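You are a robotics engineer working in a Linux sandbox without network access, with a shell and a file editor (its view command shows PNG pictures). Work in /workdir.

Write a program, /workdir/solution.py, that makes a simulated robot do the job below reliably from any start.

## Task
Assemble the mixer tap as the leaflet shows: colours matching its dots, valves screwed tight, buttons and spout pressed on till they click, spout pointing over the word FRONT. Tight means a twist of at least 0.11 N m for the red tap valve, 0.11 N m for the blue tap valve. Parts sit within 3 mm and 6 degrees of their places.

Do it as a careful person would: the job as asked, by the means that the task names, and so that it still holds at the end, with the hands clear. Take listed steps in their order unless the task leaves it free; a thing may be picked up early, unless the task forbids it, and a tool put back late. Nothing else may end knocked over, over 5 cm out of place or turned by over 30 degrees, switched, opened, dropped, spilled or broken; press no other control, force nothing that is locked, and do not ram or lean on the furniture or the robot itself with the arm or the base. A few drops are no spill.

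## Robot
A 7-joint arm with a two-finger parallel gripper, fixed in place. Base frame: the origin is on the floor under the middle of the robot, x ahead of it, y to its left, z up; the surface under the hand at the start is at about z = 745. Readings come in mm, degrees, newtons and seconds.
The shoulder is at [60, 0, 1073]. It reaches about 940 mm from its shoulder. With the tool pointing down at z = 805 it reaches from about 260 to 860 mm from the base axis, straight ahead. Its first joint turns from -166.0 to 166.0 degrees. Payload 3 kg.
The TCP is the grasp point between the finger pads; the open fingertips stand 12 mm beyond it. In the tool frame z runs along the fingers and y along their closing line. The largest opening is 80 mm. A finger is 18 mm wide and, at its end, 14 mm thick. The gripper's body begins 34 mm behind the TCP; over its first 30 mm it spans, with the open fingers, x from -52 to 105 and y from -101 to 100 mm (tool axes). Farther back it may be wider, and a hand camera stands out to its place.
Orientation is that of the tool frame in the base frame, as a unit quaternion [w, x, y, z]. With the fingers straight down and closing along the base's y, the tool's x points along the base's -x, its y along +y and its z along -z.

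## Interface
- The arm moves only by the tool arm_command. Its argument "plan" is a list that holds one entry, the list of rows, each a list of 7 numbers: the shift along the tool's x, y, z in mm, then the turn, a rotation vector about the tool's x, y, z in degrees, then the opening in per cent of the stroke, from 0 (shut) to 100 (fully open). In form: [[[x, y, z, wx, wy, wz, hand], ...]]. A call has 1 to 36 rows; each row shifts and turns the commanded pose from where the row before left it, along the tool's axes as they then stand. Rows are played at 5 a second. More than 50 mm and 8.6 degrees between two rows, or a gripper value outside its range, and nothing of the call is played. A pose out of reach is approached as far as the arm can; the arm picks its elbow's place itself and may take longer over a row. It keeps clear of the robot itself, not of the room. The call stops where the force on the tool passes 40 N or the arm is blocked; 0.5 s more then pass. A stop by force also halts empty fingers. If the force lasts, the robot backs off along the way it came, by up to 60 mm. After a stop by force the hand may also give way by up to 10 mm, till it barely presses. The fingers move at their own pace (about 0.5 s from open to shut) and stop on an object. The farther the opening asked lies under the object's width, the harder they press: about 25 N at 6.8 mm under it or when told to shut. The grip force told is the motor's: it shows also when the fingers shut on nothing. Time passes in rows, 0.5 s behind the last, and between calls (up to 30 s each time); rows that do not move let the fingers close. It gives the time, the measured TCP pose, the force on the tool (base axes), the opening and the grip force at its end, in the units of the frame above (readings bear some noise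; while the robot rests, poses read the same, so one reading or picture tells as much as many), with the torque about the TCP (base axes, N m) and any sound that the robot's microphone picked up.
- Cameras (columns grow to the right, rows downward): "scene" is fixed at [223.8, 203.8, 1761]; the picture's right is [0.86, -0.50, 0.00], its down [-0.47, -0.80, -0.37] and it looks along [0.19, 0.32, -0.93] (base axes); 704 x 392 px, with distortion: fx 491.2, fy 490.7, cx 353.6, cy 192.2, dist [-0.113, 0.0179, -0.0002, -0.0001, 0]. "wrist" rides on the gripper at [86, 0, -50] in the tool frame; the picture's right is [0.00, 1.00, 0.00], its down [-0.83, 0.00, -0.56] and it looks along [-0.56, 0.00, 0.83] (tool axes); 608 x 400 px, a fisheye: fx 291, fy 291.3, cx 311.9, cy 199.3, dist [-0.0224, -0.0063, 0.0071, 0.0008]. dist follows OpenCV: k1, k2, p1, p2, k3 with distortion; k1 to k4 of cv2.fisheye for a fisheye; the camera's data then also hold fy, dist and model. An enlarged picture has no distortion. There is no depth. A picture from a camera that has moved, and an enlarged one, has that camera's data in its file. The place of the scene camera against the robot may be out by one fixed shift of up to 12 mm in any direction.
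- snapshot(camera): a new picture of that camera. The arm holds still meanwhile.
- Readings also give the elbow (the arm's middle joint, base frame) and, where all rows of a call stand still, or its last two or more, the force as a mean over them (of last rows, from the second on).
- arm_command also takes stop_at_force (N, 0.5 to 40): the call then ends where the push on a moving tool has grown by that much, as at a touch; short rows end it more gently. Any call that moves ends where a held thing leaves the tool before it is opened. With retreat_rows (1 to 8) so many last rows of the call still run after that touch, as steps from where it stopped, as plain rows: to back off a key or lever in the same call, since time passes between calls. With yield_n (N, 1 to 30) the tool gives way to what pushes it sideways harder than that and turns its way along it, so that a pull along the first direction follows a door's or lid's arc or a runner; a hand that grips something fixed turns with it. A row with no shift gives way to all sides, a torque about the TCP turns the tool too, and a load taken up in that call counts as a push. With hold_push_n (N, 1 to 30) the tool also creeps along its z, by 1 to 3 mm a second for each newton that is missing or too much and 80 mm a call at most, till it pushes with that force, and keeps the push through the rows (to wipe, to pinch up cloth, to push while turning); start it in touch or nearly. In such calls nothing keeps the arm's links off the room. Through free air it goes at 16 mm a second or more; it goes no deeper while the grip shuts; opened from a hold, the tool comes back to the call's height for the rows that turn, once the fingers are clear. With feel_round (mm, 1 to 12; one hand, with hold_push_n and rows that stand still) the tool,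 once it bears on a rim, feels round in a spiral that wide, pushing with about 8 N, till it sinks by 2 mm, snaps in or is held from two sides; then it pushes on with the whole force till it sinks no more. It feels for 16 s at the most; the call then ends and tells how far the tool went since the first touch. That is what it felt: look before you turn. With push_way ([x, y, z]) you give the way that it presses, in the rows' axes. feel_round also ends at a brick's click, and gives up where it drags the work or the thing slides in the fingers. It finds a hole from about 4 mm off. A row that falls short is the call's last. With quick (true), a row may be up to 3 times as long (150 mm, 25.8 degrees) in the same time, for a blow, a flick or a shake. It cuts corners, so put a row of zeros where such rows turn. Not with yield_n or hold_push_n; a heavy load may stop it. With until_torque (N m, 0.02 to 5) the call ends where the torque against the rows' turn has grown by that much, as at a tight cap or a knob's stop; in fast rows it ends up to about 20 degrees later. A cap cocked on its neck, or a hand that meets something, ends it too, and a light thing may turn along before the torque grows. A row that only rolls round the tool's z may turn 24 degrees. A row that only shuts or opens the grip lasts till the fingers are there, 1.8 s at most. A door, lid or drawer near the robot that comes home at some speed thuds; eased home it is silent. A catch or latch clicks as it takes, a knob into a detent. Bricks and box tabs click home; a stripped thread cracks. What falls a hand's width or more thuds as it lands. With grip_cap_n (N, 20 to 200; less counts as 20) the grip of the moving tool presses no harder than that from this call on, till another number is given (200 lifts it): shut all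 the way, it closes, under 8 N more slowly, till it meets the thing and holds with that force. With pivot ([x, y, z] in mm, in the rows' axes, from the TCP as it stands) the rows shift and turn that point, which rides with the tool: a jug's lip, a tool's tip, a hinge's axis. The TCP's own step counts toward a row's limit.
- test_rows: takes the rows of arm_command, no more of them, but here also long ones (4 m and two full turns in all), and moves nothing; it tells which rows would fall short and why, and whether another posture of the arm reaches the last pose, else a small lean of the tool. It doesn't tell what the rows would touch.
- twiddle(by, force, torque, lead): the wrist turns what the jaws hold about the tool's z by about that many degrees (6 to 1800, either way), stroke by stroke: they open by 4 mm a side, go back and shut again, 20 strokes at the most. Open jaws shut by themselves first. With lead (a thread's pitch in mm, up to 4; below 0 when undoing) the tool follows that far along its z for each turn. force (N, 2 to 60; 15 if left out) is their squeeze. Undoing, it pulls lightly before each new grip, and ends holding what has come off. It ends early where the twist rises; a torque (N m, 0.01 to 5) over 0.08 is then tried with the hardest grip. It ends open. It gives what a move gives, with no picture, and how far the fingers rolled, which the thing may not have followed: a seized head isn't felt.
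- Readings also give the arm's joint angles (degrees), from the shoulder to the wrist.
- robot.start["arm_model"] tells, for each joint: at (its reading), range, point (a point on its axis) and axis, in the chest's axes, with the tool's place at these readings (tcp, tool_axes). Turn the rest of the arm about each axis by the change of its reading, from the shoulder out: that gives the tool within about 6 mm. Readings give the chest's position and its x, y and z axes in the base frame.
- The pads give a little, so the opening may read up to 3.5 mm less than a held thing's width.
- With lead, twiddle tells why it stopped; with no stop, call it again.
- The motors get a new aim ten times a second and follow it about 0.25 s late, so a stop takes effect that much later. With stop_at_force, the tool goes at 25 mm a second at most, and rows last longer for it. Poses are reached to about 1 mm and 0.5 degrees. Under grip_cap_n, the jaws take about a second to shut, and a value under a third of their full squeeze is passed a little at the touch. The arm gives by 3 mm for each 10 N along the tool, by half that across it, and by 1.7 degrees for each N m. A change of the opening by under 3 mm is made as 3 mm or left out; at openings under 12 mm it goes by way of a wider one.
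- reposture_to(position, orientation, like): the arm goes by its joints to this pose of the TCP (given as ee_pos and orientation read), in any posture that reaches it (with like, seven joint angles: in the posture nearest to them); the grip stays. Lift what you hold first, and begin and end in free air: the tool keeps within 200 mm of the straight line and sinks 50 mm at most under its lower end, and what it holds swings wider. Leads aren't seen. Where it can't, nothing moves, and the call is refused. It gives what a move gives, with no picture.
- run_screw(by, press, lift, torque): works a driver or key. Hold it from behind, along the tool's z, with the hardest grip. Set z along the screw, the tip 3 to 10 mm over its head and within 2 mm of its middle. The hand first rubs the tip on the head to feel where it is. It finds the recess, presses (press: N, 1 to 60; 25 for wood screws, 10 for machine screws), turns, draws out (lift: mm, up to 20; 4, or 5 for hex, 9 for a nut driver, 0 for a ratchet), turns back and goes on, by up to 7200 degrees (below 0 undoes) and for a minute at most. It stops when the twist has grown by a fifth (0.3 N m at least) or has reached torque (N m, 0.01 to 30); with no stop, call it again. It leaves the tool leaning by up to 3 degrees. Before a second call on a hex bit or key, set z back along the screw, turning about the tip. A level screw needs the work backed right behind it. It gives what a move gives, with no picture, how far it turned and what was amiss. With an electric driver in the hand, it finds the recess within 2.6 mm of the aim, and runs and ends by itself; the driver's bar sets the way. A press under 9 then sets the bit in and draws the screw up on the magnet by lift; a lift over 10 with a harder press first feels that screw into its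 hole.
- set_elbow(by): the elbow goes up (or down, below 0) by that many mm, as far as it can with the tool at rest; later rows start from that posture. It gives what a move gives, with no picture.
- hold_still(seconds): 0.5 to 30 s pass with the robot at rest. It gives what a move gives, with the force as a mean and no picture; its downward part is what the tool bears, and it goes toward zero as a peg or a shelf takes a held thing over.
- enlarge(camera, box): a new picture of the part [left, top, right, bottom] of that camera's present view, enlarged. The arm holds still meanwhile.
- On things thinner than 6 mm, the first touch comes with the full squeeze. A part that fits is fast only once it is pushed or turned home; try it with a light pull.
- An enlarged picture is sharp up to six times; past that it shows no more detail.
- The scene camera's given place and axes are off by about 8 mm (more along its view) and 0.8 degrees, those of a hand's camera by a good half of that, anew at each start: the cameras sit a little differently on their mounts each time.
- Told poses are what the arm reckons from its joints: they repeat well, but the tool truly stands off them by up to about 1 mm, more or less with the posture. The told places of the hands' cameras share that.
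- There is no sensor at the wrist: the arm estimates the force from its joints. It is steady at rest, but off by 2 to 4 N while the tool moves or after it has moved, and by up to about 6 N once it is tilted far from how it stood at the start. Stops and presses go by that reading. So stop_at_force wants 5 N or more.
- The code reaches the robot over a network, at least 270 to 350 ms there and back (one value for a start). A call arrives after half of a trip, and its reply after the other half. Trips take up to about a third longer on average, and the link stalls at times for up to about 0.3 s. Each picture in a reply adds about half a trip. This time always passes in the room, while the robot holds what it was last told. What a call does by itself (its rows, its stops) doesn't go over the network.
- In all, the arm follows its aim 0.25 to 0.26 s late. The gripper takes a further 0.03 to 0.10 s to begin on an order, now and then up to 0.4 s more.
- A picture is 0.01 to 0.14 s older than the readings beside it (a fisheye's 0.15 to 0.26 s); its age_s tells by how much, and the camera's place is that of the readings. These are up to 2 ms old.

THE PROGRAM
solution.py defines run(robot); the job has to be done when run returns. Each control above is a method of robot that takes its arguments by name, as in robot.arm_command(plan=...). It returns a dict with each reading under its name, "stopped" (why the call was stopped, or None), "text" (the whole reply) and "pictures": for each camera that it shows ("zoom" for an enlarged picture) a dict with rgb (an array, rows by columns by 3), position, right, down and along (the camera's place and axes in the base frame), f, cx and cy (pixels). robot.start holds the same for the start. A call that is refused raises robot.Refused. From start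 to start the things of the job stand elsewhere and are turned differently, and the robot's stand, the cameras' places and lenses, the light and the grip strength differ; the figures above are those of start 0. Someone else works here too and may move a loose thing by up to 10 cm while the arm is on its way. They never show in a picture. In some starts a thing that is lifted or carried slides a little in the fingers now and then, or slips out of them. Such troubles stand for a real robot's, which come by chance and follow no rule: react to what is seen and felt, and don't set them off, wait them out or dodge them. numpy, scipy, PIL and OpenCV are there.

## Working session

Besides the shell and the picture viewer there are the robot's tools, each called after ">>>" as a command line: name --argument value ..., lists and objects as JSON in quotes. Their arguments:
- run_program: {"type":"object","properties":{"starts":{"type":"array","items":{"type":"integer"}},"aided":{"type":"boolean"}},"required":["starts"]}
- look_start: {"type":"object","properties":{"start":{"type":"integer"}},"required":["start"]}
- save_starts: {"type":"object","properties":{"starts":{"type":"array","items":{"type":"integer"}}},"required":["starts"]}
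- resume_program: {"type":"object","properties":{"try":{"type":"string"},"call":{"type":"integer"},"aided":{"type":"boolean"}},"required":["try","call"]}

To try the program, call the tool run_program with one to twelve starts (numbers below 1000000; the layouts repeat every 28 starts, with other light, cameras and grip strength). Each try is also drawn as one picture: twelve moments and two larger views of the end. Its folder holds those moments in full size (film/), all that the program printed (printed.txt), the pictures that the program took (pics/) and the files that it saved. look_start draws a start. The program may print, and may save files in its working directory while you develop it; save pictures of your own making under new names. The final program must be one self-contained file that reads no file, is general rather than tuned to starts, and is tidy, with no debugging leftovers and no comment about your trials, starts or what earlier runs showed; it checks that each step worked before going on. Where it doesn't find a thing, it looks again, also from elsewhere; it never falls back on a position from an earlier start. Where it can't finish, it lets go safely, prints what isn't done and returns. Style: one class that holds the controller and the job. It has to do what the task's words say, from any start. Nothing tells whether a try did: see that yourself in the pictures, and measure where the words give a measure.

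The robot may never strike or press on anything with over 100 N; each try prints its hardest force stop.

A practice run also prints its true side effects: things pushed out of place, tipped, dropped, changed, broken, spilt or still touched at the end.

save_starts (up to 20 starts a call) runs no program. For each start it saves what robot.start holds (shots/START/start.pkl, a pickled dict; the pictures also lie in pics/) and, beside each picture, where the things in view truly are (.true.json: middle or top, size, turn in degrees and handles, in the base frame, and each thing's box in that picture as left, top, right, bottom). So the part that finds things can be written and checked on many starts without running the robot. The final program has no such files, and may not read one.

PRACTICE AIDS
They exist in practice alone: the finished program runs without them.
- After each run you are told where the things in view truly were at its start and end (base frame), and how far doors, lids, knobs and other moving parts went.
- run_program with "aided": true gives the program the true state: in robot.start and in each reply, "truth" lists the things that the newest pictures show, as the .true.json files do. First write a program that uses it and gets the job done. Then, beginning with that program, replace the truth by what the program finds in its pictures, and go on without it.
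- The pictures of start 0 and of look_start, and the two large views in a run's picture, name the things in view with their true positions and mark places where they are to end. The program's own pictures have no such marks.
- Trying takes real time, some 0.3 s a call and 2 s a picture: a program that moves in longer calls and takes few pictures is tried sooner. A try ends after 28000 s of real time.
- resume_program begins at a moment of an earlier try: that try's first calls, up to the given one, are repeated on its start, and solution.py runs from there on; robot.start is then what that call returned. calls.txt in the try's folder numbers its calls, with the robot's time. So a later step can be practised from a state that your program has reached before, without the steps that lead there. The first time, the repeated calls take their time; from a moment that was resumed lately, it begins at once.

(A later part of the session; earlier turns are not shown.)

```bash
cd /workdir && cat dev/src_v1/e_job.py
```

```text
    # ---------------------------------------------------------------- finding

    def overview(self, bearing):
        """A wide picture of the table in that direction."""
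        at = SHOULDER + turn(bearing * UP) @ [490, 0, 15]
        self.travel(frame(at, pointing(bearing + 180)))
        return self.picture()

    def find_body(self):
        """Looks round for the red and the blue dot with the socket columns beside them."""
        first = np.clip(self.bearing(self.tool[:3, 3]), -50, 50)
        for bearing in sorted(first + np.arange(-105, 106, 35), key=lambda b: abs(b - first) + abs(b) / 4):
            if abs(bearing) > 90:
                continue
            shot = self.overview(bearing)
            typical = np.median(shot.rgb[60:260, 150:450], axis=(0, 1))
            self.white = typical / typical.mean()
            found = []
            reds, blues = (self.patches(shot, c, TABLE + 12, 60, 700) for c in ("red", "blue"))
            for red in reds:
                for blue in blues:
                    if abs(length(red - blue) - 180) < 15:
                        axes = turn((heading(red - blue) - 90) * UP)
                        pose = frame((red + blue) / 2 + axes @ [41, 0, -12], axes)
                        ways = ways_of(8, 8, 8, 0, 0, 3)
                        found.append(self.settle([shot], BODY, self.search(shot, BODY, pose, ways), ways))
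            self.log("body", [(p[:3, 3], s) for p, s in found])
            for pose, score in sorted(found, key=lambda pair: -pair[1])[:2]:
                pose[2, 3] = TABLE
                if score > 0.2 and self.calibrate(pose):
                    return
        raise Trouble("the tap body was not found")

    def calibrate(self, body):
        """Measures the body and the camera's true place from several sides; False if it is not there."""
        ahead, pairs = heading(body[:3, 0]), []
        self.set_jaws(70)
        for side, yaw, back, height in ((1, 180, 30, 190), (1, 270, 0, 80), (1, 0, 0, 70),
                                        (0, 0, 54, 130), (-1, 0, 40, 190), (-1, 0, 0, 70)):
            top = put(body, [0, side * 90, 62])
            axes = pointing(ahead + yaw)
            self.travel(frame(top + height * UP - back * axes[:, 0], axes), level=0)
            if not pairs:
                shot = self.close_up(self.tool[:3, 3], 56)
                fingers = finger_model(shot.opening)
                pose = self.search(shot, fingers, shot.hand, ways_of(11, 11, 11))
                pose, score = self.settle([shot], fingers, pose, ways_of(1, 1, 1))
                self.log("fingers", score, self.show(shot, fingers, pose))
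                self.camera_fix[:3] += (shot.hand - pose)[:3, 3] @ shot.told[:3, :3]
                pairs.append([shot, fingers, shot.hand])
            shot = self.close_up(top - 18 * UP, 62 if side else 115)
            span = 14 if len(pairs) == 1 else 6
            pose = self.search(shot, BODY, body, ways_of(span, span, 3, 0, 0, 1.5))
            pose, score = self.settle([shot], BODY, pose, ways_of(1, 1, 1, 0, 0, 0.3))
            self.log("view", pose[:3, 3], score, self.show(shot, BODY, pose))
            if score > 0.3:
                pairs.append([shot, BODY, pose])
                body = frame([*pose[:2, 3], TABLE], body[:3, :3])
            elif len(pairs) == 1:
                return False
        if len(pairs) < 5:
            return False
        for window in (0.8, 0.8, 0.5, 0.4):
            lines = [self.trace(shot, thing, pose, window) for shot, thing, pose in pairs]

            def poses(x):
                moved = shifted(body, np.r_[x[6:9], 0, 0, x[9]])
                return [moved if thing is BODY else pose for _, thing, pose in pairs]

            def misfits(x):
                return np.concatenate([self.misfit(pair[0], line, pose, x[:6])
                                       for pair, line, pose in zip(pairs, lines, poses(x))] + [0.02 * x])

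            fit = least_squares(misfits, np.r_[self.camera_fix, 0, 0, 0, 0], loss="soft_l1", f_scale=0.3)
            self.camera_fix = fit.x[:6]
            for pair, pose in zip(pairs, poses(fit.x)):
                pair[2] = pose
            body = pairs[-1][2]
        self.body = body
        self.log("calibrated", self.camera_fix, body[:3, 3], heading(body[:3, 0]), fit.fun.std())
        return True

    def find_boards(self):
        shot = self.overview(self.bearing(self.body[:3, 3]))
        level = self.body[2, 3] + BOARD
        spots = [p for c in ("red", "blue") for p in self.patches(shot, c, level + 10, 40, 900)]
        self.boards = [Record(at=p, coloured=sum(length(p - s) < 110 for s in spots))
                       for p in self.patches(shot, "wood", level, 12000, 55000) if length(p - SHOULDER) < 1050]
        self.log("boards", self.boards)

    def find(self, part):
        """Finds the part on one of the holders; gives its pose and the picture."""
        for again in (False, True):
            if again or not self.boards:
                self.find_boards()
            sign = 1 if part.kind in ("handle", "spout") else -1
            for board in sorted(self.boards, key=lambda b: sign * b.coloured)[:3]:
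                shot = self.look_down(board.at, 265, 150)
                stance = frame((part.rest - BOARD) * UP - part.grip * [1, 0, 0])
                found = self.scan(shot, part.model, stance, board.at, 120, part.period)
                self.log("scan", part.name, [(p[:3, 3], s) for p, s in found[:3]],
                         self.show(shot, part.model, found[0][0]))
                found = [pose for pose, score in found if score >= max(0.31, (0.75 if part.kind in ("shroud", "handle") else 1) * found[0][1])]
                if found:
                    return min(found, key=lambda pose: length(pose[:3, 3] - SHOULDER)), shot
        raise Trouble(f"the {part.name} was not found")

    # ---------------------------------------------------------------- taking

    def grasp_for(self, part, pose):
        """The most upright tool pose within reach that grips the part; None if there is none."""
        at, own = put(pose, part.grip), heading(pose[:3, 0])
        outward = self.bearing(at)
        wish = {"valve": outward - 70, "handle": heading(self.body[:3, 0]) - 90}.get(part.kind, outward)
        yaw = wish + wrap(own - wish, part.period) if part.period else wish
        for lean in range(0, 46 if part.kind in ("shroud", "button") else 1, 3):
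            tool = frame(at + min(lean / 12, 3) * UP, pointing(yaw, lean))
            if self.reachable(tool) and self.reachable(shifted(tool, np.r_[120 * UP, 0, 0, 0])):
                return tool
        return None

    def grip(self, part, pose, shot):
        """Closes on the part after a second look from close by; False if it was not there."""
        tool = self.grasp_for(part, pose)
        self.jaws = min(part.width + 20, 78)
        self.travel(shifted(tool, np.r_[48 * UP, 0, 0, 0]))
        near = self.close_up(tool[:3, 3] - 8 * UP, 90 if part.kind == "spout" else 45)
        spin = part.period and (1 if part.kind == "spout" else 4)
        again, score = self.settle([near], part.model, self.search(
            near, part.model, pose, ways_of(4, 4, 0, 0, 0, spin)), ways_of(1, 1, 0, 0, 0, spin))
        self.log("near", again[:3, 3] - pose[:3, 3], score, self.show(near, part.model, again))
        if score < 0.3 or length(again[:3, 3] - pose[:3, 3]) > 3:
            return False
        halfway = (again[:3, 3] - pose[:3, 3]) @ tool[:3, 0] * 1.1 * UP
        pose, score = self.settle([shot, near], part.model, shifted(pose, np.r_[halfway, 0, 0, 0]),
                                  ways_of(1, 1, 1, 0, 0, spin))
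        self.log("both", pose[:3, 3], heading(pose[:3, 0]), score)
        tool = self.grasp_for(part, pose)
        if tool is None:
            return False
        goal = frame(self.tool[:3, 3] + tool[:3, 3] - near.hand[:3, 3], tool[:3, :3])
        if self.move(shifted(goal, np.r_[36 * UP, 0, 0, 0]), goal, pace=8, stop_at_force=14):
            self.nudge(40 * UP)
            return False
        width = self.set_jaws(0)
        self.log("width", width)
        if abs(width - part.width) > 3.2:
            self.set_jaws(part.width + 20)
            self.nudge(48 * UP)
            return False
        self.held = inverse(tool) @ pose
        return True

    def pull_holder(self, distance):
        """Draws the spout's holder nearer, by the spout."""
        spout = self.parts[-1]
        handy = Record(**{**vars(spout), "grip": np.array([-95.0, 0, 103])})
        for _ in range(3):
            pose, shot = self.find(spout)
            if self.grasp_for(handy, pose) is not None and self.grip(handy, pose, shot):
                self.slide_holder(distance)
                self.set_jaws(spout.width + 20)
                self.held = None
                return
        raise Trouble("the holder could not be drawn nearer")

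    def slide_holder(self, distance):
        before = self.tool[:3, 3]
        self.nudge(-distance * self.body[:3, 0], pace=8)
        shift = self.tool[:3, 3] - before
        self.pulled -= shift @ self.body[:3, 0]
        board = min(self.boards, key=lambda b: length(b.at - before))
        board.at = board.at + shift

    def take(self, part):
        for _ in range(5):
            pose, shot = self.find(part)
            if self.grasp_for(part, pose) is None:
                for distance in range(15, 200, 5):
                    nearer = shifted(pose, np.r_[(8 - distance) * self.body[:3, 0], 0, 0, 0])
                    if part.kind in ("handle", "spout") and self.grasp_for(part, nearer) is not None:
                        self.pull_holder(distance)
                        break
                else:
                    raise Trouble(f"the {part.name} is out of reach")
            elif self.grip(part, pose, shot):
                if part.kind == "spout" and self.pulled > 0:
                    self.slide_holder(-max([d for d in np.linspace(0, self.pulled, 20) if self.reachable(
                        shifted(self.tool, np.r_[d * self.body[:3, 0] + 30 * UP, 0, 0, 0]))], default=0))
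                if self.nudge(26 * UP, pace=7):
                    raise Trouble(f"the {part.name} did not come free")
                return
        raise Trouble(f"the {part.name} could not be gripped")

    # ---------------------------------------------------------------- fitting

    def seat_of(self, part):
        return self.body @ frame(part.seat)

    def carry_pose(self, part, height):
        """The tool pose that holds the part upright, that high above its seat."""
        up = self.held[:3, 2]
        axes = turn(swing(pointing(0) @ up, UP)) @ pointing(0)
        if length(swing(up, -UP)) < 1.5:
            axes = pointing(0)
        yaw = heading(self.body[:3, 0])
        if part.kind in ("handle", "spout"):
            yaw -= wrap(heading(axes @ self.held[:3, 0]), part.period)
        axes = turn(yaw * UP) @ axes
        return frame(self.seat_of(part)[:3, 3] + height * UP - axes @ self.held[:3, 3], axes)

    def check_hold(self, part):
        """Measures where the part sits in the fingers; gives the picture."""
        spout = part.kind == "spout"
        shot = self.close_up(put(self.tool @ self.held, (-15, 0, 25) if spout else part.grip - 18 * UP), 60 if spout else 48)
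        expected = shot.hand @ self.held
        spin = 2 if part.period else 0
        best = None
        for wide in (1, 3):
            ways = ways_of(2 * wide, 1, 2.5 * wide, 2 * wide, 4 * wide, spin, axes=shot.hand)
            if spout:
                lever = put(expected, part.grip) - expected[:3, 3]
                ways[:, 3:] /= 2
                ways[:, :3] += np.cross(lever, np.radians(ways[:, 3:]))
            fit = self.settle([shot], part.model, self.search(shot, part.model, expected, ways), ways)
            best = fit if best is None or fit[1] > best[1] else best
            if best[1] > 0.5:
                break
        pose, score = best
        self.log("held", (inverse(shot.hand) @ pose)[:3, 3], "was", self.held[:3, 3],
                 turn_of(inverse(expected) @ pose), score, self.show(shot, part.model, pose))
        if score > 0.25:
            self.held = inverse(shot.hand) @ pose
        return shot

    def line_up(self, part):
        """Brings the part just above its seat."""
        hover = part.entry + 9
        self.travel(self.carry_pose(part, hover + 8), level=260 if part.kind == "spout" else 190)
        for _ in range(3):
            if abs(self.reading["opening"] - part.width) > 4:
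                raise Trouble(f"the {part.name} has left the fingers")
            shot = self.check_hold(part)
            goal = self.carry_pose(part, hover + 8)
            if length(turn_of(inverse(self.tool) @ goal)) < 2:
                break
            self.move(goal)
        seat = self.seat_of(part)
        if part.side:
            below = [(p.model, p.pose) for p in self.parts if p.done and p.side == part.side]
            cover = [(part.model, shot.hand @ self.held), *below]
            thing, pose = below[-1] if below else (BODY, self.body)
            seen, score = self.settle([shot], thing, pose, ways_of(1, 1), cover)
            self.log("target", seen[:3, 3] - pose[:3, 3], score, self.show(shot, thing, seen))
        now = shot.hand @ self.held
        tip = put(now, -min(part.entry, 18) * UP if part.kind in ("valve", "spout") else 0 * UP)
        shift = np.r_[seat[:2, 3] - tip[:2], seat[2, 3] + hover - now[2, 3]]
        self.log("shift", shift)
        self.nudge(shift)
        return hover

    def lower(self, part, height, goal):
        """Lowers the held part toward a height above its seat; gives the height it got to."""
        floor = self.reading["ee_pos"][2] - height
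        for _ in range(3):
            rest = self.reading["ee_pos"][2] - floor - goal
            stopped = self.nudge(-rest * UP, pace=2.5, stop_at_force=11)
            self.log("lower", self.reading["ee_pos"][2] - floor, self.reading["force"], bool(stopped))
            if self.reading["ee_pos"][2] - floor < goal + 2:
                break
        return self.reading["ee_pos"][2] - floor

    def press_home(self, part, height):
        """Presses on until the part snaps in."""
        unloaded = self.rest_force()[2]
        for _ in range(16):
            if self.snapped or self.reading["force"][2] - unloaded > 30:
                break
            self.nudge(-2 * UP)
            self.log("press", self.reading["ee_pos"], self.reading["force"], self.snapped)
        self.nudge((self.measured() - self.tool)[2, 3] * UP)
        return self.snapped

    def screw_tight(self):
        for _ in range(3):
            stopped = self.note(self.robot.twiddle(by=1500, force=20, torque=0.25, lead=2))
            self.tool, self.jaws = self.measured(), self.reading["opening"]
            self.log("twiddle", stopped, self.reading["ee_pos"], self.reading.get("fingers rolled"), self.reading["torque"])
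            if stopped and "twist" in stopped:
                return True
        return False

    def let_go(self, part):
        self.set_jaws(part.width + 18)
        self.held = None
        self.nudge(50 * UP)

    def check_seat(self, part, pose):
        """Looks whether the part sits in its place."""
        shot = self.close_up(put(pose, part.grip / 2), 100 if part.kind == "spout" else 42)
        below = [(p.model, p.pose) for p in self.parts if p.done and p.side == part.side]
        ways = ways_of(0.7, 0.7, 8, 0, 0, {"valve": 30, "handle": 8, "spout": 4}.get(part.kind, 0))
        seen, score = self.settle([shot], part.model, self.search(shot, part.model, pose, ways, below), ways, below)
        self.log("seat", seen[:3, 3] - pose[:3, 3], turn_of(inverse(pose) @ seen), score, self.show(shot, part.model, seen))
        part.pose = seen
        return score > 0.25 and length(seen[:3, 3] - pose[:3, 3]) < 2.5

    def fit(self, part):
        self.take(part)
        height = self.line_up(part)
        self.snapped = False
        goal = {"valve": 5, "button": 1}.get(part.kind, 0)
        height = self.lower(part, height, goal)
        if height > (9 if part.kind == "button" else goal + 3):
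            raise Trouble(f"the {part.name} does not go on")
        if part.kind == "valve":
            worked = self.screw_tight()
        else:
            worked = part.kind in ("shroud", "handle") or self.press_home(part, height)
        self.let_go(part)
        part.done = self.check_seat(part, self.seat_of(part)) and worked
        self.log("DONE" if part.done else "FAILED", part.name)
        part.done = True

    def run(self):
        try:
            self.find_body()
            for part in self.parts:
                self.fit(part)
        except (Trouble, self.robot.Refused) as trouble:
            print("Stopped:", trouble)
            self.picture()
            self.robot.snapshot(camera="scene")
        self.nudge(40 * UP)
        left = [part.name for part in self.parts if not part.done]
        print("Not done: " + ", ".join(left) if left else "The tap is assembled.")
```

```bash
cd /workdir && cat src/y_debug.py src/z_dbg.py src/z_run.py src/z_stat.py src/t.py; cat dev/src_v1/d_motion.py; ls runs; cat runs/017_start12/log.txt | cut -c1-220 | head -120
```

```text
    def log(self, *words):
        np.set_printoptions(precision=2, suppress=True, linewidth=400)
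        def tidy(w):
            if isinstance(w, (float, np.floating)): return round(float(w), 2)
            if isinstance(w, np.ndarray): return np.round(w.astype(float), 2).tolist()
            if isinstance(w, (list, tuple)): return [tidy(x) for x in w]
            return w
        print("%6.1f" % self.reading["t"], *[tidy(w) for w in words], file=open("log.txt", "a"))

    def show(self, shot, thing, pose):
        import pickle
        self.count = getattr(self, "count", 0) + 1
        im = shot.rgb[..., ::-1].astype(np.uint8).copy()
        for q in self.contour(shot, thing, pose).pixel:
            cv2.circle(im, tuple(int(round(16 * x)) for x in q), 12, (0, 255, 0), -1, cv2.LINE_AA, 4)
        cv2.imwrite("v%03d.jpg" % self.count, im)
        d = {k: v for k, v in vars(shot).items() if k != "edges"}
        d["rgb"] = cv2.imencode(".png", shot.rgb.astype(np.uint8))[1]
        pickle.dump(dict(shot=d, pose=pose, fix=self.camera_fix, white=self.white, body=self.body, truth=getattr(self.robot, "truth", None)), open("v%03d.pkl" % self.count, "wb"))
        truth = getattr(self.robot, "truth", None) or []
        near = [t for t in truth if "centre" in t and length(np.array(t["centre"]) - pose[:3, 3]) < 120]
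        near = sorted(near, key=lambda t: length(np.array(t["centre"])[:2] - pose[:2, 3]))[:1]
        return "v%03d" % self.count + "".join(" <%s %s y%s t%s>" % (t["name"], t["centre"], t.get("yaw"), t.get("tilt")) for t in near)



class Spy:
    def __init__(self, robot):
        self.inner, self.start, self.Refused, self.truth = robot, robot.start, robot.Refused, None

    def __getattr__(self, name):
        def call(**k):
            r = getattr(self.inner, name)(**k)
            if r.get("pictures") and "truth" in r:
                self.truth = r["truth"]
            for line in r.get("text", "").splitlines():
                if line.startswith("heard") or (line.startswith("stopped") and "as much as was asked" not in line):
                    print("       !!", r.get("t"), name, line, r.get("ee_pos"), r.get("force"), r.get("opening"), file=open("log.txt", "a"))
            return r
        return call


def run(robot):
    MixerTapJob(Spy(robot)).run()

def run(robot):
    MixerTapJob(robot).run()


class Spy:
    def __init__(self, robot):
        self.inner, self.start, self.Refused, self.truth = robot, robot.start, robot.Refused, None

    def __getattr__(self, name):
        def call(**k):
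            r = getattr(self.inner, name)(**k)
            if r.get("pictures") and "truth" in r:
                self.truth = r["truth"]
            for line in r.get("text", "").splitlines():
                if line.startswith("heard") or (line.startswith("stopped") and "as much as was asked" not in line):
                    print("       !!", r.get("t"), name, line, r.get("ee_pos"), r.get("force"), r.get("opening"), file=open("log.txt", "a"))
            return r
        return call


def run(robot):
    j = MixerTapJob(Spy(robot))
    j.find_body()
    for part in j.parts:
        try:
            j.fit(part)
        except (Trouble, robot.Refused) as trouble:
            j.log("TROUBLE", part.name, trouble)
            print(part.name, str(trouble)[-60:])
            lost = j.reading["opening"] < 3
            j.set_jaws(80); j.held = None
            j.nudge(50 * UP)
            if lost:
                j.overview(j.bearing(j.tool[:3, 3]))
                for t in j.robot.truth:
                    if part.kind in t["name"]:
                        j.log("   ", t)
                        if t.get("tilt", 0) > 3 or t["foot_top_z"][0] < 750:
                            at = np.array(t["centre"])
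                            try:
                                s = j.look_down(at + [25, -20, 0], 265, 150); j.log(j.show(s, part.model, frame(at)))
                                for yaw in (0, -90):
                                    j.travel(frame(at + 90 * UP, pointing(j.bearing(at) + yaw)))
                                    s = j.close_up(at, 100 if part.kind == "spout" else 55); j.log(j.show(s, part.model, frame(at)))
                            except Trouble as e:
                                j.log(e)
    j.nudge(40 * UP)
import json,glob,time,pickle,sys,os
H=os.path.dirname(os.path.abspath(__file__))+'/'
exec(''.join(open(H+f+'.py').read() for f in 'a_geo b_models c_vision d_motion e_job y_debug'.split()))
np.set_printoptions(precision=2,suppress=True,linewidth=170)
class Rb: start=pickle.load(open(H+'../shots/12/start.pkl','rb'))
v=MixerTapJob(Rb); R=H+'../runs/'
PT={p.name:p for p in v.parts}
def load(path,op=80):
    P=json.load(open(path+'.json')); P['rgb']=cv2.imread(path+'.png')[...,::-1].copy(); v.reading={'opening':op,'t':0}
    return v.develop(P)
def lv(run,n):
    d=pickle.load(open(glob.glob(R+'%03d_*'%run)[0]+'/v%03d.pkl'%n,'rb')); s=d['shot']; T=s['told']
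    v.reading={'opening':s['opening'],'t':0}; v.camera_fix=d['fix']; v.white=d['white']; v.body=d['body']
    return v.develop(dict(rgb=cv2.imdecode(s['rgb'],1),position=T[:3,3],right=T[:3,0],down=T[:3,1],along=T[:3,2],f=s['f'],cx=s['centre'][0],cy=s['centre'][1],dist=s['dist'])),d['pose']
def draw(shot,items,k=1):
    im=np.zeros((608,608,3),np.uint8); a=shot.rgb[:608,:608,::-1]; im[:a.shape[0],:a.shape[1]]=a
    im=cv2.resize(im,None,fx=k,fy=k,interpolation=cv2.INTER_CUBIC)
    for th,pose in items:
        for q in v.contour(shot,th,pose).pixel: cv2.circle(im,tuple(int(round(16*((x+.5)*k-.5))) for x in q),14,(0,255,0),-1,cv2.LINE_AA,4)
    return im
def sheet(ims,cols,out='/workdir/pics/m1.png',k=1):
    ims=list(ims); ims+=[ims[0]*0]*(-len(ims)%cols)
    M=np.vstack([np.hstack(ims[i:i+cols]) for i in range(0,len(ims),cols)])
    cv2.imwrite(out,cv2.resize(M,None,fx=k,fy=k,interpolation=cv2.INTER_AREA))
    # ---------------------------------------------------------------- moving

    def measured(self):
        axes = Rotation.from_quat(np.roll(self.reading["orientation"], -1)).as_matrix()
        return frame(self.reading["ee_pos"], axes)

    def note(self, reply):
        self.reading = reply
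        self.snapped |= any(word in line for line in reply["text"].splitlines()
                            if line.startswith("heard") for word in ("snap", "click"))
        return reply["stopped"]

    def play(self, poses, **options):
        """Takes the tool through the poses; gives the reason if it was stopped."""
        for first in range(0, len(poses), 36):
            chain = [self.tool, *poses[first:first + 36]]
            steps = [inverse(a) @ b for a, b in zip(chain, chain[1:])]
            rows = [[*map(float, np.r_[s[:3, 3], turn_of(s)]), float(self.jaws / 0.8)] for s in steps]
            stopped = self.note(self.robot.arm_command(plan=[rows], **options))
            if "out of reach" in self.reading["text"]:
                stopped = stopped or "out of reach"
            if stopped:
                self.tool = self.measured()
                return stopped
            self.tool = chain[-1]
        return None

    @staticmethod
    def bearing(point):
        return heading(point - SHOULDER)

    def path(self, start, goal, pace=45.0):
        """Poses that ease from start to goal and keep the last joint within its range."""
        def split(pose):
            tilt = swing(-UP, pose[:3, 2])
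            yaw = heading(turn(-tilt) @ pose[:3, 0])
            return np.r_[pose[:3, 3], tilt, wrap(yaw - self.bearing(pose[:3, 3]) - 225) + self.bearing(pose[:3, 3]) + 225]

        a, b = split(start), split(goal)
        rows = max(length(b[:3] - a[:3]) / pace, (length(b[3:6] - a[3:6]) + abs(b[6] - a[6])) / 8.2)
        weights = np.ones(int(rows) + 1) if rows < 1.5 else np.r_[0.3, 0.7, np.ones(int(rows) - 1), 0.7, 0.3]
        states = a + (b - a) * np.cumsum(weights / weights.sum())[:, None]
        return [frame(s[:3], turn(s[3:6]) @ pointing(s[6])) for s in states]

    def move(self, *goals, pace=45.0, **options):
        poses = []
        for goal in goals:
            poses += poses[-1:] + self.path(poses[-1] if poses else self.tool, goal, pace)
        return self.play(poses, **options)

    def nudge(self, shift, **options):
        return self.move(shifted(self.tool, np.r_[shift, 0, 0, 0]), **options)

    def travel(self, goal, level=190):
        """Goes to the goal by way of a level above everything that stands on the table."""
        def raised(pose):
            return shifted(pose, np.r_[max(0, TABLE + level - pose[2, 3]) * UP, 0, 0, 0])

        corners = [c for c in (raised(self.tool), raised(goal)) if min(
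            np.abs(c - self.tool).max(), np.abs(c - goal).max()) > 1e-6]
        stopped = self.move(*corners, goal)
        if stopped:
            raise Trouble(f"the arm was stopped on its way: {stopped}")

    def set_jaws(self, opening):
        self.jaws = float(np.clip(opening, 0, 80))
        self.play([self.tool])
        return self.reading["opening"]

    def rest_force(self):
        self.note(self.robot.hold_still(seconds=0.5))
        return np.array(self.reading.get("mean force", self.reading["force"]))

    def reachable(self, pose):
        """Whether the wrist stays within the arm's length and the last joint within its range."""
        arm = pose[:3, 3] - 207 * pose[:3, 2] - SHOULDER
        along = arm @ pose[:3, 2]
        yaw = heading(turn(swing(pose[:3, 2], -UP)) @ pose[:3, 0])
        return (np.hypot(along, np.sqrt(arm @ arm - along ** 2) - 88) < 708
                and abs(wrap(yaw - self.bearing(pose[:3, 3]) - 45)) > 11)

    def picture(self):
        return self.develop(self.robot.snapshot(camera="wrist")["pictures"]["wrist"])

    def close_up(self, point, span):
        """An enlarged picture of all that lies within span of the point."""
        self.lens.told = self.tool @ MOUNT
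        middle = self.project(self.lens, point)
        half = self.lens.f * np.arctan2(span, length(point - self.lens.told[:3, 3]))
        size = np.array(self.lens.rgb.shape[1::-1])
        half = min(half, size[1] / 2)
        middle = np.clip(middle, half, size - half)
        box = [int(v) for v in (*(middle - half), *(middle + half))]
        return self.develop(self.robot.enlarge(camera="wrist", box=box)["pictures"]["zoom"])

    def look_down(self, point, height, span):
        """An enlarged picture from about that height above the point."""
        for lean in range(28, 60, 4):
            axes = pointing(self.bearing(point), lean)
            goal = frame(point + height * UP - axes @ MOUNT[:3, 3], axes)
            if self.reachable(goal):
                self.travel(goal)
                return self.close_up(point, span)
        raise Trouble("a place to look at is out of reach")

002_start1
004_start3
005_start7
006_start12
007_start12
008_start12
009_start12
010_start12
011_start12
012_start12
013_start12
014_start12
015_start12
016_start12
017_start12
018_start0
018_start15
018_start21
018_start7
019_start0
019_start1
019_start10
019_start11
019_start15
019_start2
019_start3
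019_start4
019_start5
019_start6
019_start8
019_start9
020_start12cat: runs/017_start12/log.txt: No such file or directory
```

View /workdir/start0/pics/000_scene.png

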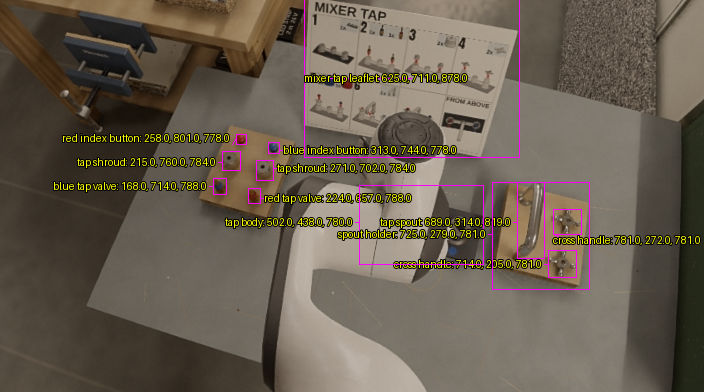

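```bash
cd /workdir && cut -c1-200 runs/019_start0/log.txt | head -170
```

```text
   2.6 body [[[499.42, 440.41, 743.52], 0.66], [[505.88, 447.75, 755.89], 0.34], [[509.86, 450.29, 745.73], 0.27], [[524.19, 462.02, 747.14], 0.09]]
   8.8 fingers 0.89 v001
   8.8 view [503.41, 438.75, 747.32] 0.66 v002 <tap body [502.0, 438.0, 780.0] y-45.0 t0>
  14.2 view [502.47, 438.23, 747.07] 0.73 v003 <tap body [502.0, 438.0, 780.0] y-45.0 t0>
  18.6 view [501.17, 436.85, 746.75] 0.68 v004 <tap body [502.0, 438.0, 780.0] y-45.0 t0>
  21.4 view [502.25, 438.23, 745.95] 0.73 v005 <tap body [502.0, 438.0, 780.0] y-45.0 t0>
  23.7 view [502.12, 437.62, 747.31] 0.67 v006 <tap body [502.0, 438.0, 780.0] y-45.0 t0>
  27.5 view [501.08, 436.4, 746.97] 0.63 v007 <tap body [502.0, 438.0, 780.0] y-45.0 t0>
  27.5 calibrated [-4.42, 2.72, -1.46, 0.17, -0.18, 0.25] [502.68, 438.28, 746.29] 44.98 0.12
  49.4 boards [namespace(at=array([701.75, 284.04, 772.29]), coloured=np.int64(0)), namespace(at=array([242.12, 709.  , 772.29]), coloured=np.int64(4))]
  88.1 scan red valve [[[224.12, 657.31, 772.29], 0.55], [[224.14, 657.27, 772.29], 0.54], [[258.06, 803.51, 772.29], 0.3]] v008 <red tap valve [224.0, 657.0, 788.0] y-46.0 t0>
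 128.4 near [-0.1, -0.21, 0.0] 0.6 v009 <red tap valve [224.0, 657.0, 788.0] y-46.0 t0>
 128.4 both [224.08, 657.11, 772.38] -16.45 0.54
 135.3 width 18.5
 143.3 held [-0.33, -0.14, 21.96] was [0.0, 0.0, 20.5] [0.22, -0.2, -0.07] 0.57 v010 <red tap valve [439.0, 502.0, 859.0] y15.0 t0>
 143.3 target [-0.26, 0.01, 0.0] 0.64 v011 <tap body [502.0, 438.0, 780.0] y-45.0 t0>
 143.3 shift [-0.11, 0.04, -7.34]
 149.8 lower 4.7 [-2.3, 0.2, 0.7] True
 226.5 twiddle None [438.4, 502.3, 830.5] 1130.0 [-0.21, 0.02, -0.15]
       !! 238.2 twiddle stopped: the twist at the wrist rose to the torque asked for [438.6, 502.2, 830.6] [1.0, 0.9, 0.6] 29.5
 238.2 twiddle the twist at the wrist rose to the torque asked for [438.6, 502.2, 830.6] 1.0 [-0.02, 0.12, -0.03]
 241.9 seat [-0.32, 0.04, 0.1] [0.0, 0.0, 0.16] 0.59 v012 <red tap valve [438.0, 502.0, 824.0] y15.0 t0>
 241.9 DONE red valve
 250.4 scan blue valve [[[168.18, 714.32, 772.29], 0.5], [[168.22, 714.32, 772.29], 0.45], [[314.58, 745.71, 772.29], 0.32]] v013 <blue tap valve [168.0, 714.0, 788.0] y-46.0 t0>
 260.1 near [0.4, 0.14, 0.0] 0.59 v014 <blue tap valve [168.0, 714.0, 788.0] y-46.0 t0>
 260.1 both [168.34, 714.46, 772.0] 45.41 0.39
 267.0 width 18.5
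 275.3 held [0.01, -0.11, 23.47] was [0.0, 0.0, 20.5] [-0.36, -0.33, -0.56] 0.57 v015 <blue tap valve [565.0, 374.0, 856.0] y14.0 t0>
 275.3 target [-0.29, 0.06, 0.0] 0.62 v016 <tap body [502.0, 438.0, 780.0] y-45.0 t0>
 275.3 shift [0.98, 0.55, -4.59]
 281.4 lower 5.8 [0.5, 0.6, 4.0] False
       !! 355.6 twiddle stopped: the twist at the wrist rose to the torque asked for [566.7, 374.5, 831.0] [0.6, 1.5, -0.2] 29.8
 355.6 twiddle the twist at the wrist rose to the torque asked for [566.7, 374.5, 831.0] 1084.0 [-0.13, 0.08, -0.03]
 359.2 seat [-0.22, -0.2, 0.3] [0.0, 0.0, -0.82] 0.59 v017 <blue tap valve [566.0, 375.0, 824.0] y14.0 t0>
 359.2 DONE blue valve
 365.7 scan red side shroud [[[270.36, 702.27, 772.29], 0.59], [[214.69, 759.55, 772.29], 0.54], [[149.17, 590.45, 772.29], 0.32]] v018 <tap shroud [271.0, 702.0, 784.0] y-46.0 t0>
 371.1 near [0.74, -0.04, 0.0] 0.62 v019 <tap shroud [271.0, 702.0, 784.0] y-46.0 t0>
 371.1 both [271.04, 702.28, 772.35] 0.0 0.54
 378.1 width 33.4
 384.6 held [0.71, -0.1, 22.93] was [-0.0, 0.0, 23.0] [0.58, -0.09, 0.0] 0.62 v020 <tap shroud [439.0, 502.0, 889.0] y-74.0 t0>
 384.6 target [-0.51, -0.41, 0.0] 0.57 v021 <red tap valve [438.0, 502.0, 824.0] y15.0 t0>
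 384.6 shift [-0.36, -0.05, -7.99]
 393.4 lower 1.0 [0.0, 0.5, -1.7] False
 396.2 seat [0.22, -0.25, 0.28] [0.0, 0.0, -0.0] 0.71 v022 <tap shroud [439.0, 502.0, 820.0] y-74.0 t0>
 396.2 DONE red side shroud
 401.6 scan blue side shroud [[[214.48, 759.5, 772.29], 0.57], [[131.86, 605.32, 772.29], 0.27], [[306.3, 745.49, 772.29], 0.16]] v023 <tap shroud [215.0, 760.0, 784.0] y-46.0 t0>
 407.9 near [0.72, 0.03, 0.0] 0.62 v024 <tap shroud [215.0, 760.0, 784.0] y-46.0 t0>
 407.9 both [215.08, 759.42, 772.16] 0.0 0.51
 414.3 width 33.1
 421.9 held [0.35, -0.06, 22.91] was [0.0, -0.0, 23.0] [0.37, -0.14, -0.0] 0.65 v025 <tap shroud [566.0, 374.0, 891.0] y-79.0 t0>
 421.9 target [-0.08, 0.06, 0.0] 0.53 v026 <tap shroud [566.0, 374.0, 891.0] y-79.0 t0>
 421.9 shift [0.0, 0.58, -9.09]
 431.4 lower 1.2 [-0.7, 1.3, 1.4] False
 434.2 seat [0.38, 0.17, 0.34] [0.0, 0.0, -0.0] 0.67 v027 <tap shroud [566.0, 375.0, 820.0] y-79.0 t0>
 434.2 DONE blue side shroud
 438.5 scan red side handle [[[714.51, 204.93, 774.29], 0.59], [[781.81, 272.16, 774.29], 0.48], [[697.26, 202.75, 774.29], 0.23]] v028 <cross handle [714.0, 205.0, 781.0] y-45.0 t0>
 446.8 near [0.25, -0.25, 0.0] 0.56 v029 <cross handle [714.0, 205.0, 781.0] y-45.0 t0>
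 446.8 both [714.54, 204.85, 773.93] 44.98 0.57
 454.5 width 57.4
 461.9 held [-0.37, -0.06, 16.4] was [-0.0, 0.0, 13.0] [0.02, -0.1, 0.31] 0.5 v030 <tap shroud [439.0, 502.0, 820.0] y-74.0 t0>
 461.9 target [0.02, -0.04, 0.0] 0.61 v031 <tap shroud [439.0, 502.0, 820.0] y-74.0 t0>
 461.9 shift [0.52, 0.75, -6.14]
 468.4 lower 0.4 [-0.6, -2.8, 1.6] False
 471.7 seat [-1.1, -1.06, -1.09] [0.0, 0.0, -0.4] 0.57 v032 <cross handle [438.0, 502.0, 842.0] y45.0 t0>
 471.7 DONE red side handle
 476.9 scan blue side handle [[[781.72, 271.88, 774.29], 0.49], [[584.55, 377.97, 774.29], 0.2], [[591.67, 350.13, 774.29], 0.2]] v033 <cross handle [781.0, 272.0, 781.0] y-45.0 t0>
 485.2 near [0.07, -0.33, 0.0] 0.56 v034 <cross handle [781.0, 272.0, 781.0] y-45.0 t0>
 485.2 both [781.69, 271.74, 774.04] 45.09 0.5
 491.9 width 57.6
 499.5 held [0.11, -0.02, 12.68] was [-0.0, -0.0, 13.0] [-0.2, 0.27, 0.34] 0.52 v035 <cross handle [565.0, 375.0, 886.0] y45.0 t0>
 499.5 target [-0.46, 0.03, 0.0] 0.59 v036 <tap shroud [566.0, 375.0, 820.0] y-79.0 t0>
 499.5 shift [1.35, 0.43, -10.14]
 506.7 lower 0.6 [-3.3, -1.9, 2.8] False
 510.0 seat [-1.26, -1.36, -1.71] [0.0, 0.0, -0.17] 0.58 v037 <cross handle [565.0, 374.0, 842.0] y45.0 t0>
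 510.0 FAILED blue side handle
 514.9 scan red button [[[257.98, 801.86, 772.29], 0.82], [[313.78, 744.41, 772.29], 0.32], [[313.78, 744.41, 772.29], 0.32]] v038 <red index button [258.0, 801.0, 778.0] y-46.0 t0>
 520.2 near [0.33, -0.61, 0.0] 0.8 v039 <red index button [258.0, 801.0, 778.0] y-46.0 t0>
 520.2 both [258.26, 801.52, 772.73] 0.0 0.78
 526.5 width 20.4
 534.1 held [-4.33, -0.02, 14.8] was [-3.01, -0.0, 14.18] [-0.34, -0.01, -0.02] 0.75 v040 <cross handle [438.0, 502.0, 842.0] y45.0 t0>
 534.1 target [-0.09, 0.16, 0.0] 0.47 v041 <cross handle [438.0, 502.0, 842.0] y45.0 t0>
 534.1 shift [1.25, 0.26, -10.62]
 539.7 lower 6.2 [-0.7, 0.3, 1.8] True
 541.7 lower 0.8 [-1.0, -0.8, 1.2] False
 544.6 press [439.7, 502.7, 868.1] [-0.7, -1.7, 4.4] False
 545.9 press [439.5, 503.0, 867.6] [-1.8, -2.9, 6.2] False
       !! 547.1 arm_command heard: snap [439.4, 502.7, 866.8] [-1.7, -3.4, 10.0] 20.4
 547.1 press [439.4, 502.7, 866.8] [-1.7, -3.4, 10.0] True
 551.1 seat [-0.92, -0.64, -1.23] [0.0, 0.0, -0.0] 0.69 v042 <cross handle [438.0, 502.0, 842.0] y45.0 t0>
 551.1 DONE red button
 555.4 scan blue button [[[313.52, 744.22, 772.29], 0.81], [[313.51, 744.22, 772.29], 0.81], [[223.58, 656.56, 772.29], 0.21]] v043 <blue index button [313.0, 744.0, 778.0] y-46.0 t0>
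 561.3 near [0.74, -0.12, 0.0] 0.78 v044 <blue index button [313.0, 744.0, 778.0] y-46.0 t0>
 561.3 both [313.77, 744.16, 772.01] 0.0 0.53
 567.5 width 20.4
 574.9 held [1.92, -0.29, 11.17] was [-0.0, -0.0, 13.5] [-2.49, 1.04, 0.01] 0.6 v045 <tap shroud [566.0, 375.0, 820.0] y-79.0 t0>
 577.3 held [1.32, -0.2, 11.8] was [1.92, -0.29, 11.17] [0.37, -0.47, -0.01] 0.54 v046 <cross handle [565.0, 374.0, 842.0] y45.0 t0>
 577.3 target [-0.03, -0.04, 0.0] 0.48 v047 <cross handle [565.0, 374.0, 842.0] y45.0 t0>
 577.3 shift [0.93, 1.92, -7.54]
 582.9 lower 1.9 [4.2, 3.5, 3.4] False
 585.8 press [565.1, 374.2, 865.8] [1.4, -0.2, 7.4] False
       !! 587.5 arm_command heard: snap [565.3, 373.9, 865.0] [0.7, 0.5, 9.9] 20.4
 587.5 press [565.3, 373.9, 865.0] [0.7, 0.5, 9.9] True
 591.6 seat [-0.63, -0.74, -1.29] [0.0, 0.0, -0.0] 0.68 v048 <cross handle [565.0, 374.0, 842.0] y45.0 t0>
 591.6 DONE blue button
 595.7 scan spout [[[735.62, 360.85, 772.29], 0.56], [[620.79, 251.77, 772.29], 0.34], [[620.88, 251.83, 772.29], 0.34]] v049 <tap spout [689.0, 314.0, 819.0] y-45.0 t0>
 615.2 near [0.55, -0.51, 0.0] 0.6 v050 <tap spout [689.0, 314.0, 819.0] y-45.0 t0>
 615.2 both [736.1, 360.51, 771.98] 44.67 0.51
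 622.4 width 21.4
 629.0 held [53.33, -0.66, 101.73] was [54.0, 0.0, 103.0] [0.25, -0.59, -0.4] 0.57 v051 <tap body [502.0, 438.0, 780.0] y-45.0 t0>
 629.0 shift [0.98, 1.31, -9.44]
 635.0 lower 0.5 [0.4, 1.5, -0.3] False
 637.8 press [464.9, 400.4, 917.3] [0.1, 0.6, 3.0] False
 639.0 press [464.7, 400.3, 917.0] [-1.3, -0.4, 7.7] False
 640.2 press [464.5, 400.4, 916.9] [-2.0, -1.0, 10.4] False
 641.4 press [464.3, 400.5, 916.4] [-3.7, -2.6, 14.9] False
 642.6 press [464.4, 399.8, 916.0] [-6.2, -4.9, 19.1] False
       !! 643.8 arm_command heard: snap [464.5, 400.7, 915.8] [-3.5, -4.6, 23.0] 21.4
 643.8 press [464.5, 400.7, 915.8] [-3.5, -4.6, 23.0] True
 647.9 seat [-0.7, -0.23, -5.73] [0.0, 0.0, 0.21] 0.48 v052 <tap body [502.0, 438.0, 780.0] y-45.0 t0>
 647.9 FAILED spout
```

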